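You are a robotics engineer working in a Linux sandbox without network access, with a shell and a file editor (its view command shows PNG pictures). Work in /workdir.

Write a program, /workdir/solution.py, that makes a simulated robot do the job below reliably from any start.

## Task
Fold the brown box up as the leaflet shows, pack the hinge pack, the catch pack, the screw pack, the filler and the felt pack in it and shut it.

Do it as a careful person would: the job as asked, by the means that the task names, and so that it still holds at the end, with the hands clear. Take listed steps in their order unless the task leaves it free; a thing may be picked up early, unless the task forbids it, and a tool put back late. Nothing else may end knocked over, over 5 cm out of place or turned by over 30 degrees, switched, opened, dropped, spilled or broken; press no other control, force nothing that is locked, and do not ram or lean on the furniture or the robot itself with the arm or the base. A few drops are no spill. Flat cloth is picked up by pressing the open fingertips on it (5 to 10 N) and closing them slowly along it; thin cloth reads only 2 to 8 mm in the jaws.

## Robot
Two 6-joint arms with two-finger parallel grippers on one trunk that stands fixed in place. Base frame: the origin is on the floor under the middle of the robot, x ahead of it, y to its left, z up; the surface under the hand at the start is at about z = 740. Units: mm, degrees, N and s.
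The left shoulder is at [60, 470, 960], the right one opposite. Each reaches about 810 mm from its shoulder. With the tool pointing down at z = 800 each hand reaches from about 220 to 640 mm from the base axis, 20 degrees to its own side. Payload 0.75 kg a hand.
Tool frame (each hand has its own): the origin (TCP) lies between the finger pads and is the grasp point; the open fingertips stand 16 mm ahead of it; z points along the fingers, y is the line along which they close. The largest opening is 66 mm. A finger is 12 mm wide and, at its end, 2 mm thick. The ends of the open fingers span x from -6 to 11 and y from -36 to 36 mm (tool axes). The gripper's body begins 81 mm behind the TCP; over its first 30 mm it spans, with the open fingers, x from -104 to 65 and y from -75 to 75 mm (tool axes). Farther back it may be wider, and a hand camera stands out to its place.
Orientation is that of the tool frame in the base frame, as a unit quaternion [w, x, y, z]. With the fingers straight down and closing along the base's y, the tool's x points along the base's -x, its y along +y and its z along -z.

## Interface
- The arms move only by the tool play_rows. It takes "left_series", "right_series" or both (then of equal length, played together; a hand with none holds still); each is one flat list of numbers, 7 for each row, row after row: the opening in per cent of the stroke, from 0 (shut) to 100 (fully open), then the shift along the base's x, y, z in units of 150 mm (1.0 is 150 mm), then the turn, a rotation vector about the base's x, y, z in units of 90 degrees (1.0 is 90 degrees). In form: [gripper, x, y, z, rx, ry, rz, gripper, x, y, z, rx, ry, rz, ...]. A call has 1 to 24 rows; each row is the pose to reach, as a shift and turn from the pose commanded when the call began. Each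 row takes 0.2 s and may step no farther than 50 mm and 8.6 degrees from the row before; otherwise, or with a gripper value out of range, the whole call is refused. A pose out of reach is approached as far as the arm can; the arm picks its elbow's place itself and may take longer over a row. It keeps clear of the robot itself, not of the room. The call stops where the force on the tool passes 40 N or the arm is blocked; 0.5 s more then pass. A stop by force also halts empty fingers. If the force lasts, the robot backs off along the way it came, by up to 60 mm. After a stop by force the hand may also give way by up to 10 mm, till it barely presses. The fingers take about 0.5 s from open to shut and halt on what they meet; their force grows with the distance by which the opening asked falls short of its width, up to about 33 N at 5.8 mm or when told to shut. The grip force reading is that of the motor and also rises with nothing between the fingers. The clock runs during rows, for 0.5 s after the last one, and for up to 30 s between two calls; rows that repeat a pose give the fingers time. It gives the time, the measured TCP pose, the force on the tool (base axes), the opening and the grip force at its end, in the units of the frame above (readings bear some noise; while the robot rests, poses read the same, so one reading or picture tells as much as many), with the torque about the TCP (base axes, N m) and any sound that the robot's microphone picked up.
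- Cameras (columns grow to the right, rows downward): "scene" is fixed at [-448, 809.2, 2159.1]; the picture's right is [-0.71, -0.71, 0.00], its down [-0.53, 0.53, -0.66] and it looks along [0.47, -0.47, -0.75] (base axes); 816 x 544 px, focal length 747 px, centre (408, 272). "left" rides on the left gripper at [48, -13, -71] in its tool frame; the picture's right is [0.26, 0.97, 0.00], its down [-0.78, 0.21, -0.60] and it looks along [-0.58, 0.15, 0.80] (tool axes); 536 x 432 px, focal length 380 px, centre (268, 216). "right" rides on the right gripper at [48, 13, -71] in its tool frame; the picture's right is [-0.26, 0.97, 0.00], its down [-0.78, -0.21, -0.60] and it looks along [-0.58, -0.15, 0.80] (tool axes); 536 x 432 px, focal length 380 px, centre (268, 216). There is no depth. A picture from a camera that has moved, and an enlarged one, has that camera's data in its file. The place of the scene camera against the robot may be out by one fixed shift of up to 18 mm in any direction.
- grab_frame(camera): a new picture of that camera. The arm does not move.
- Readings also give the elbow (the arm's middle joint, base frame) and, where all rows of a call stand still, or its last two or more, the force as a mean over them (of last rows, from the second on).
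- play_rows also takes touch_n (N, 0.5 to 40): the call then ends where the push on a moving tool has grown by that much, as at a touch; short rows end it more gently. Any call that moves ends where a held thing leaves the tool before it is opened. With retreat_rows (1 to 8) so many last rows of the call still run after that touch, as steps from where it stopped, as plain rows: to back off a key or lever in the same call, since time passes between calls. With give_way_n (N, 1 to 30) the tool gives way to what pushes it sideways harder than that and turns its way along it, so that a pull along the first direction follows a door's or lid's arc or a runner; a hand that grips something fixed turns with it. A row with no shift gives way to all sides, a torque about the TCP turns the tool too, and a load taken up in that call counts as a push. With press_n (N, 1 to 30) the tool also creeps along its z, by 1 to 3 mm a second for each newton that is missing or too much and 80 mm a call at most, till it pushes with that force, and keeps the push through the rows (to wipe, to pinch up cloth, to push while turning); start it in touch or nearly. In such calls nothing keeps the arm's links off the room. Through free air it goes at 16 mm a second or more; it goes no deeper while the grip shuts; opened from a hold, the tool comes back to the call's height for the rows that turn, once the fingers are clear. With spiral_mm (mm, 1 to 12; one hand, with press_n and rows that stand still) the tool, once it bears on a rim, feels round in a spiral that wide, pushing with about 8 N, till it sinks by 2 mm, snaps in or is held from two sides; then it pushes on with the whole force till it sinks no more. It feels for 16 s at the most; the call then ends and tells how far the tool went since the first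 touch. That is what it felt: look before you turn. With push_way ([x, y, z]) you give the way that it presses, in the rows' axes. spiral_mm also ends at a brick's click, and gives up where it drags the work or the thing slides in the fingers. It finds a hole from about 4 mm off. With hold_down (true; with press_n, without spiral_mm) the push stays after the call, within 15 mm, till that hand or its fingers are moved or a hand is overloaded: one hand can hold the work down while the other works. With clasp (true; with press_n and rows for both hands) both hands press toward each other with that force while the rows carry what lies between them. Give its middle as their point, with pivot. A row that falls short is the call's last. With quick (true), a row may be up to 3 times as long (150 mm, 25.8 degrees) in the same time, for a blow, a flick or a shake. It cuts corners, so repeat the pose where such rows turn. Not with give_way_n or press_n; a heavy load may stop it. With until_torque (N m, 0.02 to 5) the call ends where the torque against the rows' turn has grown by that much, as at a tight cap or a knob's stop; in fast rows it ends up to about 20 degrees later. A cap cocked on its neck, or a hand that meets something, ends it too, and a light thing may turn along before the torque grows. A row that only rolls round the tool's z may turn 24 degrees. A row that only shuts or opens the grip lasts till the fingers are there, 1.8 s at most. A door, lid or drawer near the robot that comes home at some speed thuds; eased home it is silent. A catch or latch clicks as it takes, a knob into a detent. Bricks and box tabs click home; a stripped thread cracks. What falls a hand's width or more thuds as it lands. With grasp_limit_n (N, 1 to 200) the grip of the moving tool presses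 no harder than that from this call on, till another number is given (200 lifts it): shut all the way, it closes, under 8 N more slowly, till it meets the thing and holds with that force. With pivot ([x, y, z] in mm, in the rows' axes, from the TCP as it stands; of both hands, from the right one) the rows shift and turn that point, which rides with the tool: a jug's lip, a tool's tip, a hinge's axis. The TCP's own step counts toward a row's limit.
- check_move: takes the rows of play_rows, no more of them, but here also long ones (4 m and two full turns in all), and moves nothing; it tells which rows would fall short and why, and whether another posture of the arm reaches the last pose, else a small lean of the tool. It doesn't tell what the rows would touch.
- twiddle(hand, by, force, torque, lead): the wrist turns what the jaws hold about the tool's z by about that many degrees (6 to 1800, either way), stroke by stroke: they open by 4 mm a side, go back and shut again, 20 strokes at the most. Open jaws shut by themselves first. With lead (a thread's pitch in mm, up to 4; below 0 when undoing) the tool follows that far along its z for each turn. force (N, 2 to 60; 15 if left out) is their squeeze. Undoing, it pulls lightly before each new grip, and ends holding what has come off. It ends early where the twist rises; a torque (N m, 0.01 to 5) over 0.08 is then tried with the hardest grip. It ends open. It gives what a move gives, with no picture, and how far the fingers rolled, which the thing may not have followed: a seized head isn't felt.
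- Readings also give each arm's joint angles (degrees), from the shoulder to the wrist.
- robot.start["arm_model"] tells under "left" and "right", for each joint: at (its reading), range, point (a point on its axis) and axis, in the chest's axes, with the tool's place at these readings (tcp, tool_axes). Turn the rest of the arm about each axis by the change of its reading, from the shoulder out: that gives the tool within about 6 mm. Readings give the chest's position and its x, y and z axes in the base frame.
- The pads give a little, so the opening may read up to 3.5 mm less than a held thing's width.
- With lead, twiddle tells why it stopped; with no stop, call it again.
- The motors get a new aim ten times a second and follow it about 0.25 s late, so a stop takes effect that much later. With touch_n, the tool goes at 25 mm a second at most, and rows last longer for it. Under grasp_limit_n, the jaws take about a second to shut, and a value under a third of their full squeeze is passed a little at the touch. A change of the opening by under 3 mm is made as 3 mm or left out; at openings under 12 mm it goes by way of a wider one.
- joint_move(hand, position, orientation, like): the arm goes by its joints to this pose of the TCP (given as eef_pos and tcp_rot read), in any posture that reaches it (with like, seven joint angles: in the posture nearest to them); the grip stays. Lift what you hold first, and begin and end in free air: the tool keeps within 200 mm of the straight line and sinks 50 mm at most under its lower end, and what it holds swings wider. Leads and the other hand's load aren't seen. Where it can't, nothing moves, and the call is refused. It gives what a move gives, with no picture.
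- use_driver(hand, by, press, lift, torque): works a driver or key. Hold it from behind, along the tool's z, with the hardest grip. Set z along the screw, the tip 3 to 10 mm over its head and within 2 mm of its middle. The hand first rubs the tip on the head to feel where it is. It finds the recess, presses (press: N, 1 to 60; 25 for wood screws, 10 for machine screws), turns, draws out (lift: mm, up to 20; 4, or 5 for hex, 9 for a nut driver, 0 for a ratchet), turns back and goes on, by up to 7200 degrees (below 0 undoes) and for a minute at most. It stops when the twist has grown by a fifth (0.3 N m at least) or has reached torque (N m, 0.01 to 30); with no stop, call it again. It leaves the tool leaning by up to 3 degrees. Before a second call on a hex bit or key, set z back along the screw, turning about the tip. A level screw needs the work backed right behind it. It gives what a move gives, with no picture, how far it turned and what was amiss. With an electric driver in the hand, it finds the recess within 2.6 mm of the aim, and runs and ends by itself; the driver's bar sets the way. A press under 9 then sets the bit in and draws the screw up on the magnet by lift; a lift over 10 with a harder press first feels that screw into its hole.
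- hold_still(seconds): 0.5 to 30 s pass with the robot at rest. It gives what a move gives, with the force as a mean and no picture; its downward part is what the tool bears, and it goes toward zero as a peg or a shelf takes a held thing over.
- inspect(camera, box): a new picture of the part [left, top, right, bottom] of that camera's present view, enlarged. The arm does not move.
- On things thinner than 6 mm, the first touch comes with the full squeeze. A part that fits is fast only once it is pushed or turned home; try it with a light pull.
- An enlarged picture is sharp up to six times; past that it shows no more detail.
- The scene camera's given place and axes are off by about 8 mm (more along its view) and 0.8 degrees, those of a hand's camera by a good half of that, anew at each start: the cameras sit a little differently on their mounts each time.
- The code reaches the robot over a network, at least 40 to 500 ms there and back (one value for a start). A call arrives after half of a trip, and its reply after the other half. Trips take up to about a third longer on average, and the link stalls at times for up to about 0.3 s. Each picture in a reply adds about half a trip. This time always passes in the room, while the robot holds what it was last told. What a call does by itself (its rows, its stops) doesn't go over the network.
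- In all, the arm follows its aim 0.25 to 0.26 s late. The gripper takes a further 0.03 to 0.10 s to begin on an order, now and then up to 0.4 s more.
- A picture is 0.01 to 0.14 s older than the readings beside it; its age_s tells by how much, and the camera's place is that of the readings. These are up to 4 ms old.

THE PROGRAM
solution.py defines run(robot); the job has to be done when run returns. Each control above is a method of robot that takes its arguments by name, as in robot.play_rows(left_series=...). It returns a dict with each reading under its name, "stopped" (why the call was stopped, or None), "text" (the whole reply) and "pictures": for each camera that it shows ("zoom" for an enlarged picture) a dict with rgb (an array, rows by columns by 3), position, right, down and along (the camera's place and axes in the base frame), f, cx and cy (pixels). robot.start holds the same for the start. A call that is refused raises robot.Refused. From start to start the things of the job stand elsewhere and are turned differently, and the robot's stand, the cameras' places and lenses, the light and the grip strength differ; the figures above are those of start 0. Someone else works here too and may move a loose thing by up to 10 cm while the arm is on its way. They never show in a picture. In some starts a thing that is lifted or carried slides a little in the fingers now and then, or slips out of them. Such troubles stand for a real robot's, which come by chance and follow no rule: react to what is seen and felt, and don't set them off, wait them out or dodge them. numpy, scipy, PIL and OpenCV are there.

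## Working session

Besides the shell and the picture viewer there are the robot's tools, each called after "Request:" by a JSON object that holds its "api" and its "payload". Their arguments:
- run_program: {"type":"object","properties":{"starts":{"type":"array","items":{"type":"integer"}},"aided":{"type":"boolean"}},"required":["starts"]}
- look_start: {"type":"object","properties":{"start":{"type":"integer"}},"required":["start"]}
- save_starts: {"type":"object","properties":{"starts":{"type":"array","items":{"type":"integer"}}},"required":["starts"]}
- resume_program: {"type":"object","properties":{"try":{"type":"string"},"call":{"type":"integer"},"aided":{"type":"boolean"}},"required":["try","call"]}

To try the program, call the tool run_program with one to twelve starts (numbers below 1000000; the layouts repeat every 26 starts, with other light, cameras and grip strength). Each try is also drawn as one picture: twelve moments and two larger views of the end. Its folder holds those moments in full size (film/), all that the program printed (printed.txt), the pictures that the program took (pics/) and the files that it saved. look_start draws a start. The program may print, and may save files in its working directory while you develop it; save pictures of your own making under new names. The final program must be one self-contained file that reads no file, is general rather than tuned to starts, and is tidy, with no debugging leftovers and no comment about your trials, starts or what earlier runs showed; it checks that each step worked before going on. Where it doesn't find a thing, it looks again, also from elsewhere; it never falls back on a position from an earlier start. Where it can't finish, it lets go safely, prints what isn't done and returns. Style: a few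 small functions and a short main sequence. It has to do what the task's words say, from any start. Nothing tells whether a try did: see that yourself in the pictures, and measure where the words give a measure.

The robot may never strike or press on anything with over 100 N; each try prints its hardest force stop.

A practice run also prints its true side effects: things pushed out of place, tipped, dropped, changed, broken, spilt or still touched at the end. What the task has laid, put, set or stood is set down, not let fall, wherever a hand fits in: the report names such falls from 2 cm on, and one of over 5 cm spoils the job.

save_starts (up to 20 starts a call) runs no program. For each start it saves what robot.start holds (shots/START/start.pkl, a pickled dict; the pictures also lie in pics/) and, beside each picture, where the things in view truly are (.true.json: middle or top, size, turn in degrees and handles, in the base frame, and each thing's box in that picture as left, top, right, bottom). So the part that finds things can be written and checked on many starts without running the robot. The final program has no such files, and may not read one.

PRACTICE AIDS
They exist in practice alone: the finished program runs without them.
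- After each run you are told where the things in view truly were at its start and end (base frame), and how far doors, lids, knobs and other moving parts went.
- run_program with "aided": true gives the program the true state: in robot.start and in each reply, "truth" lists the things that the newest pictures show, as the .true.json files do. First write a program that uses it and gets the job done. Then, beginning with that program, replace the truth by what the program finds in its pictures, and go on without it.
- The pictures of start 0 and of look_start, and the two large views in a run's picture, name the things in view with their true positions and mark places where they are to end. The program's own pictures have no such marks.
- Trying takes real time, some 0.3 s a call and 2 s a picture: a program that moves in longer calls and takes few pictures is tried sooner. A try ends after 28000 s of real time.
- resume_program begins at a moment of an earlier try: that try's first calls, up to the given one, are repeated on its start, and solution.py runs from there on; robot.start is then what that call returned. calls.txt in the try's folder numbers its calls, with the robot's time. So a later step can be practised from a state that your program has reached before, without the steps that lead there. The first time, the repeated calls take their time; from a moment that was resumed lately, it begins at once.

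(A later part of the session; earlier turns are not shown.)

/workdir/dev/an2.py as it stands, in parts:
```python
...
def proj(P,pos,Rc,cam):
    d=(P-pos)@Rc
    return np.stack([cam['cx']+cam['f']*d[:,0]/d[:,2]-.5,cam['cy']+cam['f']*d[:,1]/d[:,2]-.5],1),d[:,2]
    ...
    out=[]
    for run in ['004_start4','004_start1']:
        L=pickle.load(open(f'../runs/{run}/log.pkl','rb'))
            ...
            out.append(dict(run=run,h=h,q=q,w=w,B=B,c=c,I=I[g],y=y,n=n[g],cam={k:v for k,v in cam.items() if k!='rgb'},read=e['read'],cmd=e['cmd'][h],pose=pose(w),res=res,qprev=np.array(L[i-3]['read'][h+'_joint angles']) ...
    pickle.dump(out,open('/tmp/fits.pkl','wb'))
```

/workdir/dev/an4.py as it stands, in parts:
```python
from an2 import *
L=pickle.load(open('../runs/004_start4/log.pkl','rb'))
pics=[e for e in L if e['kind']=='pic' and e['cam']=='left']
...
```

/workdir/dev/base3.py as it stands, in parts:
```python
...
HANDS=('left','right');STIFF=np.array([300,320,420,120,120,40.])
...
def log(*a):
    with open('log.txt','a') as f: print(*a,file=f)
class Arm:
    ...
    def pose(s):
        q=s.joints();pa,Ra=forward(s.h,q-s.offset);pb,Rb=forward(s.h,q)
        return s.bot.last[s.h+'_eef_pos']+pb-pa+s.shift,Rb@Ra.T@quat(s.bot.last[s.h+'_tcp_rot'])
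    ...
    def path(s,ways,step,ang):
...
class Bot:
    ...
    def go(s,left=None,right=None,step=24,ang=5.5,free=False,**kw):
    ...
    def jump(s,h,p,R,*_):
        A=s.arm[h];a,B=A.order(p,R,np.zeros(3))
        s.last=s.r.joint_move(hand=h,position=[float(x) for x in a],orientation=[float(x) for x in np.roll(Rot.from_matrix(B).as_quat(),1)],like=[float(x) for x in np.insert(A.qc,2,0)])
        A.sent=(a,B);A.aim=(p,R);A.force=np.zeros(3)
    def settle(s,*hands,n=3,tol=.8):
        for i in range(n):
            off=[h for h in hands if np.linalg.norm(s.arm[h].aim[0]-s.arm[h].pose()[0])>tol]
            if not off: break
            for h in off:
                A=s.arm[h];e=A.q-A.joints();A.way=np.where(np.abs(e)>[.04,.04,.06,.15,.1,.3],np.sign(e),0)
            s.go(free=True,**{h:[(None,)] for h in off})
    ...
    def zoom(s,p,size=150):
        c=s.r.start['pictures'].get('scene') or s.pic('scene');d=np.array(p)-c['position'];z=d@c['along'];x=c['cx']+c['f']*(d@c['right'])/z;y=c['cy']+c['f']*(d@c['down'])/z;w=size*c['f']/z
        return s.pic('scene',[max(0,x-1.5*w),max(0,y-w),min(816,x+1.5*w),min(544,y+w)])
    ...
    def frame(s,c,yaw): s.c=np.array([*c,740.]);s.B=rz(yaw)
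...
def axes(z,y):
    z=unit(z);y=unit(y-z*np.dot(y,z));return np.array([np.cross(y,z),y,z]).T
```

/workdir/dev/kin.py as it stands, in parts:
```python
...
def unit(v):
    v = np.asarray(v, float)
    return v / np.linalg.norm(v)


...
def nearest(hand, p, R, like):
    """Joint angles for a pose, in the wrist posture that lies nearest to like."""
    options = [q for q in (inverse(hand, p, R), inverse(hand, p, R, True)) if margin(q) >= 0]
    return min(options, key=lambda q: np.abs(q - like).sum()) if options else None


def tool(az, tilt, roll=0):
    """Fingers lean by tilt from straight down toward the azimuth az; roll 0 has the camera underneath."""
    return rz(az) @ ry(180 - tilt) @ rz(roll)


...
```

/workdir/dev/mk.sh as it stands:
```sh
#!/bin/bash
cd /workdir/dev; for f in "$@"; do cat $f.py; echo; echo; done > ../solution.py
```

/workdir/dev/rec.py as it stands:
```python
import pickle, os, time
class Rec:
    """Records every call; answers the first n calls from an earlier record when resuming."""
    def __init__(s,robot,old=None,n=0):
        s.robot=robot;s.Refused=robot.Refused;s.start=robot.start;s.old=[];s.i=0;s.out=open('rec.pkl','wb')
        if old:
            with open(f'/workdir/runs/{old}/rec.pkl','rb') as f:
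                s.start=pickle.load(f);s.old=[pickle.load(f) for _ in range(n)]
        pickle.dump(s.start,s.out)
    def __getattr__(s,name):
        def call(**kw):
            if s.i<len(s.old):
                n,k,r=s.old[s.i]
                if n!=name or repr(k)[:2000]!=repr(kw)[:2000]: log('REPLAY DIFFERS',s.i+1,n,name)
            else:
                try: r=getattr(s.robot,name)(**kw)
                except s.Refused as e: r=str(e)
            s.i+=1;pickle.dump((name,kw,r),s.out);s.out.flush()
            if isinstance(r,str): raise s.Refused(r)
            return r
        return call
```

```bash
cd /workdir; cat runs/013_start1/log.txt
```

```text
/workdir/runs/013_start1 True
jump r tip [ 21.6  11.7 117.7] err [ 1.6  1.7 -2.3] F [-1. -2.  2.] op 65.9 0.0 [407.0, 13.0, 741.0] 170.0 t0 
jump l tip [161.8 -46.2 119.7] err [ 1.8 -1.2 -0.3] F [-2.  3. -2.] op 65.9 0.1 [407.0, 13.0, 741.0] 170.0 t0 
settled r tip [19.8 10.1 20.9] err [-0.2  0.1  0.9] F [-1. -3. -2.] op 0.0 25.4 [407.0, 13.0, 741.0] 170.0 t0 
settled l tip [160.4 -45.1  15.5] err [ 0.4 -0.1  0.5] F [-0. -0.  0.] op 65.9 0.1 [407.0, 13.0, 741.0] 170.0 t0 
 r tip [17.8 10.7  2.7] err [-2.2  0.7 -0.3] F [-0.  0. 20.] op 0.0 26.0 [407.0, 13.0, 741.0] 170.0 t0 
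down l tip [159.9 -45.4  -4.2] err [-0.1 -0.4 -0.2] F [ 2. -2.  2.] op 65.9 0.0 [407.0, 13.0, 741.0] 170.0 t0 
0 l tip [153.4 -45.1  -3.3] err [-0.6 -0.1  0.7] F [ 4. -2.  2.] op 65.9 0.1 [407.0, 13.0, 741.0] 170.0 t0 
6 l tip [153.  -45.7   0.4] err [-0.7 -0.7 -1.2] F [ 3.  2. -4.] op 65.9 0.1 [407.0, 13.0, 741.0] 170.0 t0 rs=4
12 l tip [152.8 -45.9   3.3] err [-0.  -0.9 -3.9] F [ 3. -1. -6.] op 65.9 0.0 [407.0, 13.0, 741.0] 170.0 t0 rs=7
20 l tip [152.7 -45.9  10. ] err [ 2.  -0.9 -4.3] F [ 2.  1. -6.] op 65.9 0.0 [407.0, 13.0, 741.0] 170.0 t0 rs=12
30 l tip [152.5 -46.6  15.5] err [ 5.7 -1.6 -7.3] F [ 5.  1. -8.] op 65.9 0.1 [407.0, 13.0, 741.0] 170.0 t0 rs=14
40 l tip [149.9 -46.6  22.6] err [ 8.5 -1.6 -7.8] F [ 7.  1. -6.] op 65.9 0.2 [407.0, 13.0, 741.0] 169.0 t0 rs=22
50 l tip [132.1 -45.3  37.7] err [-1.8 -0.3  1.9] F [ 1.  1. -3.] op 65.9 0.1 [409.0, 13.0, 741.0] 169.0 t0 rs=5 bw=0
60 l tip [124.1 -45.2  43.7] err [-2.4 -0.2  2.7] F [ 1. -0. -2.] op 65.9 0.1 [409.0, 13.0, 741.0] 169.0 t0 rs=5 bw=0
70 l tip [117.7 -46.1  44.3] err [-0.5 -1.1 -0.6] F [ 3. -2.  0.] op 65.9 0.1 [409.0, 13.0, 741.0] 169.0 t0 rs=5 bw=0
75 l tip [114.1 -46.6  40.3] err [ 0.2 -1.6 -1.4] F [ 3. -2. -0.] op 65.9 0.2 [409.0, 13.0, 741.0] 169.0 t0 rs=5 bw=0
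back l tip [139.2 -45.1  21.4] err [ 0.6 -0.1  0.2] F [ 2. -1.  2.] op 65.9 0.1 [409.0, 13.0, 741.0] 169.0 t0 rs=5 bw=0
wait l tip [137.9 -44.6  21.4] err [-0.7  0.4  0.2] F [ 2. -1.  1.] op 65.9 0.0 [409.0, 13.0, 741.0] 169.0 t0 rs=5 bw=0 lbe=0
90 l tip [102.7 -46.5  42.5] err [-0.3 -1.5 -1. ] F [ 2. -2.  1.] op 65.9 0.0 [409.0, 13.0, 741.0] 169.0 t0 rs=5 bw=0 lbe=0
back l tip [139.5 -45.1  20.9] err [ 0.9 -0.1 -0.3] F [ 2. -2.  1.] op 65.9 0.1 [409.0, 13.0, 741.0] 169.0 t0 rs=5 bw=0 lbe=0
wait l tip [138.2 -44.4  21. ] err [-0.5  0.6 -0.2] F [ 0. -1.  3.] op 65.9 0.1 [409.0, 13.0, 741.0] 169.0 t0 rs=5 bw=0 lbe=0
105 l tip [ 91.7 -46.6  41.2] err [-0.4 -1.6 -1.3] F [ 4. -1.  1.] op 65.9 0.1 [409.0, 13.0, 741.0] 169.0 t0 rs=5 bw=0 lbe=0
back l tip [139.8 -45.3  21.6] err [ 1.2 -0.3  0.4] F [ 2. -1.  1.] op 65.9 0.1 [409.0, 13.0, 741.0] 169.0 t0 rs=5 bw=0 lbe=0
wait l tip [138.9 -45.1  21.7] err [ 0.3 -0.1  0.5] F [ 1. -0.  2.] op 65.9 0.0 [409.0, 13.0, 741.0] 169.0 t0 rs=5 bw=0 lbe=0
120 l tip [ 81.4 -46.3  37.2] err [-0.4 -1.3 -1.4] F [ 3. -3.  2.] op 65.9 0.1 [409.0, 13.0, 741.0] 169.0 t0 rs=5 bw=0 lbe=0
back l tip [138.1 -45.5  21.7] err [-0.5 -0.5  0.5] F [ 3. -1.  0.] op 65.9 0.0 [409.0, 13.0, 741.0] 169.0 t0 rs=5 bw=0 lbe=0
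wait l tip [137.2 -45.   21.8] err [-1.5  0.   0.6] F [ 2. -1.  2.] op 65.9 0.1 [409.0, 13.0, 741.0] 169.0 t0 rs=5 bw=0 lbe=0
140 l tip [ 69.8 -45.5  28.7] err [-0.5 -0.5 -0.9] F [ 3. -3.  1.] op 65.9 0.1 [409.0, 13.0, 741.0] 169.0 t0 rs=5 bw=0 lbe=0
back l tip [138.5 -44.9  22.2] err [-0.1  0.1  1. ] F [ 1. -1.  1.] op 65.9 0.1 [409.0, 13.0, 741.0] 169.0 t0 rs=5 bw=0 lbe=0
wait l tip [137.6 -44.9  22. ] err [-1.   0.1  0.8] F [ 1. -1.  1.] op 65.9 0.1 [409.0, 13.0, 741.0] 169.0 t0 rs=5 bw=0 lbe=0
160 l tip [ 62.6 -46.3  16.9] err [ 0.  -1.3 -0.3] F [ 3. -1.  2.] op 65.9 0.0 [409.0, 13.0, 741.0] 169.0 t0 rs=5 bw=0 ls=0 lbe=0
back l tip [139.9 -44.4  22.5] err [1.3 0.6 1.3] F [-0.  0.  1.] op 65.9 0.1 [409.0, 13.0, 741.0] 169.0 t0 rs=5 bw=0 ls=0 lbe=0
wait l tip [140.6 -44.9  21.4] err [2.  0.1 0.2] F [-0.  0.  1.] op 65.9 0.2 [409.0, 13.0, 741.0] 169.0 t0 rs=5 bw=0 ls=0 lbe=0
wait l tip [142.1 -46.1  18.4] err [ 3.4 -1.1 -2.8] F [-0.  0.  1.] op 65.9 0.0 [409.0, 13.0, 741.0] 169.0 t0 rs=6 bw=0 ls=0 lbe=0
```

```bash
cd /workdir
cat dev/geo.py | head -40; python3 - <<'EOF'
import json,glob,numpy as np
for n in range(20):
    T={}
    for f in glob.glob(f'shots/{n}/pics/*.true.json'):
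        for t in json.load(open(f))['things']: T[t['name']]=t
    b=T.get('brown box')
    print(n,b and (b['centre'][:2],b['yaw']),' '.join(f"{k[:3]}{tuple(int(x) for x in T[k]['centre'][:2])}" for k in ('hinge pack','screw pack','catch pack','filler','felt pack') if k in T),[k for k in T if 'brown' not in k and 'pack' not in k and k!='filler'])
EOF
```

```text
import json,numpy as np,collections
acc=collections.defaultdict(list)
for s in range(20):
    th={}
    for c in ['scene','left','right']:
        for t in json.load(open(f'shots/{s}/pics/000_{c}.true.json'))['things']:
            th[t['name']]=t
    b=th['brown box'];c=np.array(b['centre'][:2]);y=np.radians(b['yaw'])
    # refine yaw: centres of the central panels lie on the v axis
    P=[];
    for n,t in th.items():
        if n in('brown box lid','brown box lid flap','brown box back wall','brown box front wall','brown box wall top','brown box inner wall'):
            P+= [t['centre'][:2],t['pivot'][:2]]
    P=np.array(P+[c])
    if len(P)>4:
        u,sv,vt=np.linalg.svd(P-P.mean(0));v=vt[0]
        if v@[-np.sin(y),np.cos(y)]<0:v=-v
        y=np.arctan2(-v[0],v[1])
    R=np.array([[np.cos(y),np.sin(y)],[-np.sin(y),np.cos(y)]])
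    for n,t in th.items():
        if 'pivot' in t:
            acc[n].append(np.r_[R@(t['pivot'][:2]-c),R@(t['centre'][:2]-c),R@(t['handles'][0][:2]-c) if 'handles' in t else [0,0],R@t['axis'][:2]])
        if n=='brown box inside': acc[n].append(R@(t['top'][:2]-c))
np.set_printoptions(suppress=True,precision=1,linewidth=200)
for n,v in acc.items(): print(n,len(v),np.mean(v,0))
0 ([432.0, -39.0], 22.0) hin(407, 461) scr(516, 342) cat(476, -358) fil(407, -471) fel(344, -310) []
1 ([407.0, 13.0], 170.0) hin(354, 287) scr(477, 304) cat(364, -473) fil(455, -459) fel(325, -393) []
2 ([468.0, 38.0], 156.0) hin(289, 433) scr(565, 418) cat(321, -406) fil(578, -290) fel(665, -335) []
3 ([443.0, 4.0], -163.0) hin(336, 322) scr(468, 445) cat(391, -407) fil(684, -392) fel(316, -300) []
4 ([494.0, 23.0], 178.0) hin(683, 285) scr(434, 388) cat(459, -490) fil(365, -443) fel(325, -356) []
5 ([412.0, 92.0], 176.0) hin(317, 453) scr(498, 401) cat(334, -372) fil(540, -317) fel(433, -365) []
6 ([421.0, -54.0], 171.0) hin(365, 342) scr(376, 232) cat(410, -580) fil(609, -388) fel(676, -508) []
7 ([386.0, 116.0], 174.0) hin(409, 421) scr(538, 436) cat(625, -321) fil(660, -407) fel(304, -437) []
8 ([468.0, 31.0], 160.0) hin(496, 341) scr(625, 399) cat(675, -322) fil(511, -556) fel(432, -441) []
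9 ([398.0, 173.0], -171.0) hin(340, 488) scr(578, 439) cat(657, -233) fil(637, -309) fel(285, -221) []
10 ([443.0, -11.0], 165.0) hin(679, 360) scr(381, 484) cat(614, -418) fil(470, -471) fel(320, -451) []
11 ([449.0, -15.0], -163.0) hin(421, 401) scr(326, 285) cat(377, -456) fil(724, -305) fel(313, -398) []
12 ([363.0, -31.0], 175.0) hin(290, 309) scr(575, 332) cat(458, -492) fil(549, -555) fel(540, -446) []
13 ([448.0, 103.0], 159.0) hin(311, 301) scr(483, 411) cat(409, -501) fil(679, -486) fel(513, -368) []
14 ([422.0, 117.0], 158.0) hin(359, 513) scr(617, 378) cat(286, -439) fil(639, -210) fel(714, -359) ['wide door rail', 'narrow door rail']
15 ([371.0, -41.0], -166.0) hin(379, 341) scr(515, 399) cat(308, -512) fil(550, -522) fel(603, -418) []
16 ([412.0, 122.0], 154.0) hin(374, 448) scr(553, 426) cat(313, -476) fil(540, -244) fel(447, -285) []
17 ([394.0, 137.0], 157.0) hin(303, 470) scr(487, 424) cat(523, -217) fil(494, -407) fel(410, -426) []
18 ([457.0, 59.0], 161.0) hin(641, 410) scr(359, 337) cat(391, -502) fil(579, -371) fel(709, -395) []
19 ([424.0, 56.0], 161.0) hin(296, 300) scr(528, 461) cat(715, -393) fil(605, -447) fel(408, -520) []
```

```bash
cd /workdir/dev; cat > e5.py <<'EOF'
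def run(robot):
    robot=Rec(robot)
    b=Bot(robot,1);b.frame((407,13),169.56)
    c=robot.start['pictures']['scene'];P=np.array([430,-60,900.])
    d=unit(P-c['position']);z=unit(np.cross(d,[0,0,1]));z*=np.sign(z[1]);
    up=np.cross(z,d);up*=np.sign(up[2])
    z=unit(z-.5*up)
    b.jump('left',np.array([250,450,1000.]),tool(0,0))
    out=[]
    for y in (d,np.cross(d,z)):
        for s in (1,-1):
            R=axes(z,s*y);q=nearest('right',P,R,b.arm['right'].q)
            if q is not None and (R[2,0]<0.1 or y is not d): break
        b.jump('right',P,R);b.settle('right')
        for g in (100,0):
            b.go(right=[(None,None,g)]*4);out.append((b.zoom(P-70*z,130),b.arm['right'].pose()))
        b.go(right=[(None,None,100)]*3)
    pickle.dump(out,open('views.pkl','wb'))
EOF
./mk.sh kin base3 rec e5; python3 fake.py 1; rm -f log.txt rec.pkl views.pkl
```

```text
fake ok 21.2
```

Request:
{"api": "run_program", "payload": {"starts": [1]}}

```text
start 1: the program ran to its end; ended at 22 s after 18 calls; force stops 0; side effects: none; picture: runs/014_start1/film.png
truly, at the start (base frame, mm): brown box middle [407.0, 13.0, 741.0], turned 170.0 degrees; hinge pack middle [354.0, 287.0, 750.0], turned 129.0 degrees; brown box inside top [407.0, 12.0, 743.0], turned 170.0 degrees; catch pack middle [364.0, -473.0, 750.0], turned -135.0 degrees; screw pack middle [477.0, 304.0, 750.0], turned -156.0 degrees; filler middle [455.0, -459.0, 750.0], turned 169.0 degrees; felt pack middle [325.0, -393.0, 749.0], turned 177.0 degrees; brown box lid middle [361.0, -234.0, 741.0], turned to 0.0 degrees (shut 90.0, open 0.0); brown box right side middle [281.0, 37.0, 741.0], turned to 0.0 degrees (shut 90.0, open 0.0); brown box right lid wing middle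 [245.0, -216.0, 741.0], turned to 0.0 degrees (shut 90.0, open 0.0); brown box right front ear middle [304.0, 162.0, 741.0], turned to -0.0 degrees (shut 90.0, open 0.0); brown box back wall middle [384.0, -113.0, 741.0], turned to -0.0 degrees (shut 90.0, open 0.0); brown box lid flap middle [340.0, -350.0, 741.0], turned to 0.0 degrees (shut 90.0, open 0.0); brown box left lid wing middle [477.0, -259.0, 741.0], turned to 0.0 degrees (shut 90.0, open 0.0); brown box right back ear middle [258.0, -89.0, 741.0], turned to 0.0 degrees (shut 90.0, open 0.0); brown box front wall middle [430.0, 139.0, 741.0], turned to -0.0 degrees (shut 90.0, open 0.0)
truly, at the end (base frame, mm): brown box middle [407.0, 13.0, 741.0], turned 170.0 degrees; hinge pack middle [354.0, 287.0, 750.0], turned 129.0 degrees; brown box inside top [407.0, 12.0, 743.0], turned 170.0 degrees; catch pack middle [364.0, -473.0, 750.0], turned -135.0 degrees; screw pack middle [477.0, 304.0, 750.0], turned -156.0 degrees; filler middle [455.0, -459.0, 750.0], turned 169.0 degrees; felt pack middle [325.0, -393.0, 749.0], turned 177.0 degrees; brown box back wall middle [384.0, -113.0, 741.0], turned to -0.0 degrees (shut 90.0, open 0.0); brown box left back ear middle [510.0, -135.0, 741.0], turned to 0.0 degrees (shut 90.0, open 0.0); brown box left side middle [533.0, -10.0, 741.0], turned to 0.0 degrees (shut 90.0, open 0.0); brown box right back ear middle [258.0, -89.0, 741.0], turned to 0.0 degrees (shut 90.0, open 0.0); brown box right side middle [281.0, 37.0, 741.0], turned to 0.0 degrees (shut 90.0, open 0.0); brown box lid middle [361.0, -234.0, 741.0], turned to 0.0 degrees (shut 90.0, open 0.0); brown box left lid wing middle [477.0, -259.0, 741.0], turned to 0.0 degrees (shut 90.0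, open 0.0); brown box front wall middle [430.0, 139.0, 741.0], turned to -0.0 degrees (shut 90.0, open 0.0); brown box left front ear middle [556.0, 115.0, 741.0], turned to -0.0 degrees (shut 90.0, open 0.0)
truly, parts that move: brown box lid turns from 90 (shut) to 0 (open) degrees: 0 at the start, 0 to 0 on the way, 0 at the end; brown box right side turns from 90 (shut) to 0 (open) degrees: 0 at the start, 0 to 0 on the way, 0 at the end; brown box right lid wing turns from 90 (shut) to 0 (open) degrees: 0 at the start, 0 to 0 on the way, 0 at the end; brown box right front ear turns from 90 (shut) to 0 (open) degrees: -0 at the start, -0 to -0 on the way, -0 at the end; brown box back wall turns from 90 (shut) to 0 (open) degrees: -0 at the start, -0 to -0 on the way, -0 at the end; brown box lid flap turns from 90 (shut) to 0 (open) degrees: 0 at the start, 0 to 0 on the way, 0 at the end; brown box left lid wing turns from 90 (shut) to 0 (open) degrees: 0 at the start, 0 to 0 on the way, 0 at the end; brown box right back ear turns from 90 (shut) to 0 (open) degrees: 0 at the start, 0 to 0 on the way, 0 at the end
```

```bash
cd /workdir; cat runs/014_start1/log.txt; python3 - <<'EOF'
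import pickle,numpy as np,cv2
V=pickle.load(open('runs/014_start1/views.pkl','rb'))
ims=[]
for k,(c,(p,R)) in enumerate(V):
    ax=0 if k<2 else 1
    a,z=np.meshgrid(np.arange(-150,100,.4),np.arange(-230,40,.4))
    P=p+a[...,None]*R[:,ax]+z[...,None]*R[:,2]-c['position']
    d=P@c['along'];x=c['cx']+c['f']*(P@c['right'])/d;y=c['cy']+c['f']*(P@c['down'])/d
    im=cv2.remap(c['rgb'],x.astype('f4'),y.astype('f4'),cv2.INTER_LINEAR)
    im=(255*(im/255.)**.6).astype('u1')
    for t in range(-140,100,20):
        i=int((t+150)/.4);cv2.line(im,(i,0),(i,674),(255,255,0) if t==0 else (90,200,90),1);cv2.putText(im,str(t),(i+1,12),0,.35,(255,0,0))
    for t in range(-220,40,20):
        i=int((t+230)/.4);cv2.line(im,(0,i),(624,i),(255,255,0) if t==0 else (90,200,90),1);cv2.putText(im,str(t),(0,i-1),0,.35,(255,0,0))
    ims.append(im)
cv2.imwrite('/tmp/a.png',np.hstack([ims[0],ims[2],ims[3]])[...,::-1])
EOF
```

```text
cat: runs/014_start1/log.txt: No such file or directory
```

View /tmp/a.png

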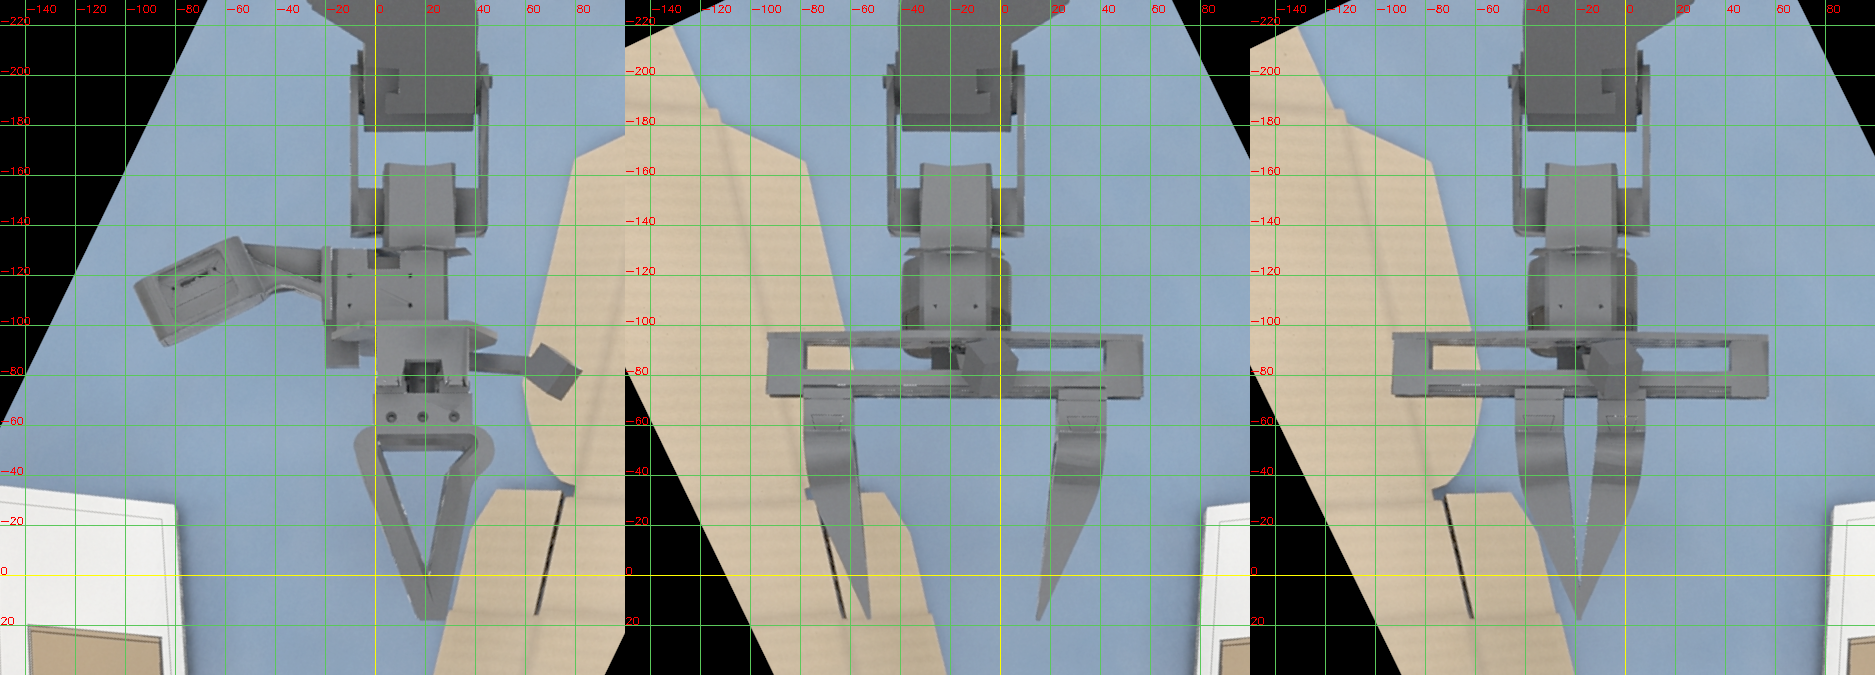

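```bash
cd /workdir/dev
ls /tmp/fits.pkl; cat > /tmp/mos.py <<'EOF'
import sys;sys.path.insert(0,'/workdir/dev')
from an2 import *
F=pickle.load(open('/tmp/fits.pkl','rb'))
L=pickle.load(open('../runs/004_start4/log.pkl','rb'));pics=[e for e in L if e['kind']=='pic']
F=[f for f in F if f['run']=='004_start4']
u,v=np.meshgrid(np.arange(-170,170,.33),np.arange(-230,400,.33))
best=np.full(u.shape,1e9);out=np.zeros(u.shape+(3,),'u1')
mask={h:cv2.erode((np.max([e['pic']['rgb'].max(2) for e in pics if e['cam']==h],0)>115).astype('u1'),np.ones((15,15))) for h in HANDS}
for f,e in zip(F,pics):
    if np.abs(f['w'][:3]).max()>13 or len(f['y'])<80: continue
    P=np.stack([u,v,0*u],-1).reshape(-1,3)@f['B'].T+[*f['c'],742.8]
    x,d=proj(P,*f['pose'],f['cam']);x=x.reshape(u.shape+(2,)).astype('f4');d=d.reshape(u.shape)
    im=cv2.remap(e['pic']['rgb'],x[...,0],x[...,1],cv2.INTER_LINEAR);ok=cv2.remap(mask[f['h']],x[...,0],x[...,1],cv2.INTER_NEAREST)>0
    r=np.linalg.norm(P-f['pose'][0],axis=1).reshape(u.shape);cost=d*r/(f['pose'][0][2]-742)
    m=ok&(d>0)&(cost<best);out[m]=im[m];best[m]=cost[m]
out=np.ascontiguousarray(out.transpose(1,0,2))
for t in range(-160,170,20): i=int((t+170)/.33);cv2.line(out,(0,i),(1908,i),(90,200,90),1);cv2.putText(out,str(t),(0,i-1),0,.4,(255,255,0))
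for t in range(-220,400,20): i=int((t+230)/.33);cv2.line(out,(i,0),(i,1030),(90,200,90),1);cv2.putText(out,str(t),(i+1,12),0,.4,(255,255,0))
cv2.imwrite('/tmp/a.png',out[...,::-1])
EOF
python3 /tmp/mos.py
```

```text
/tmp/fits.pkl
```

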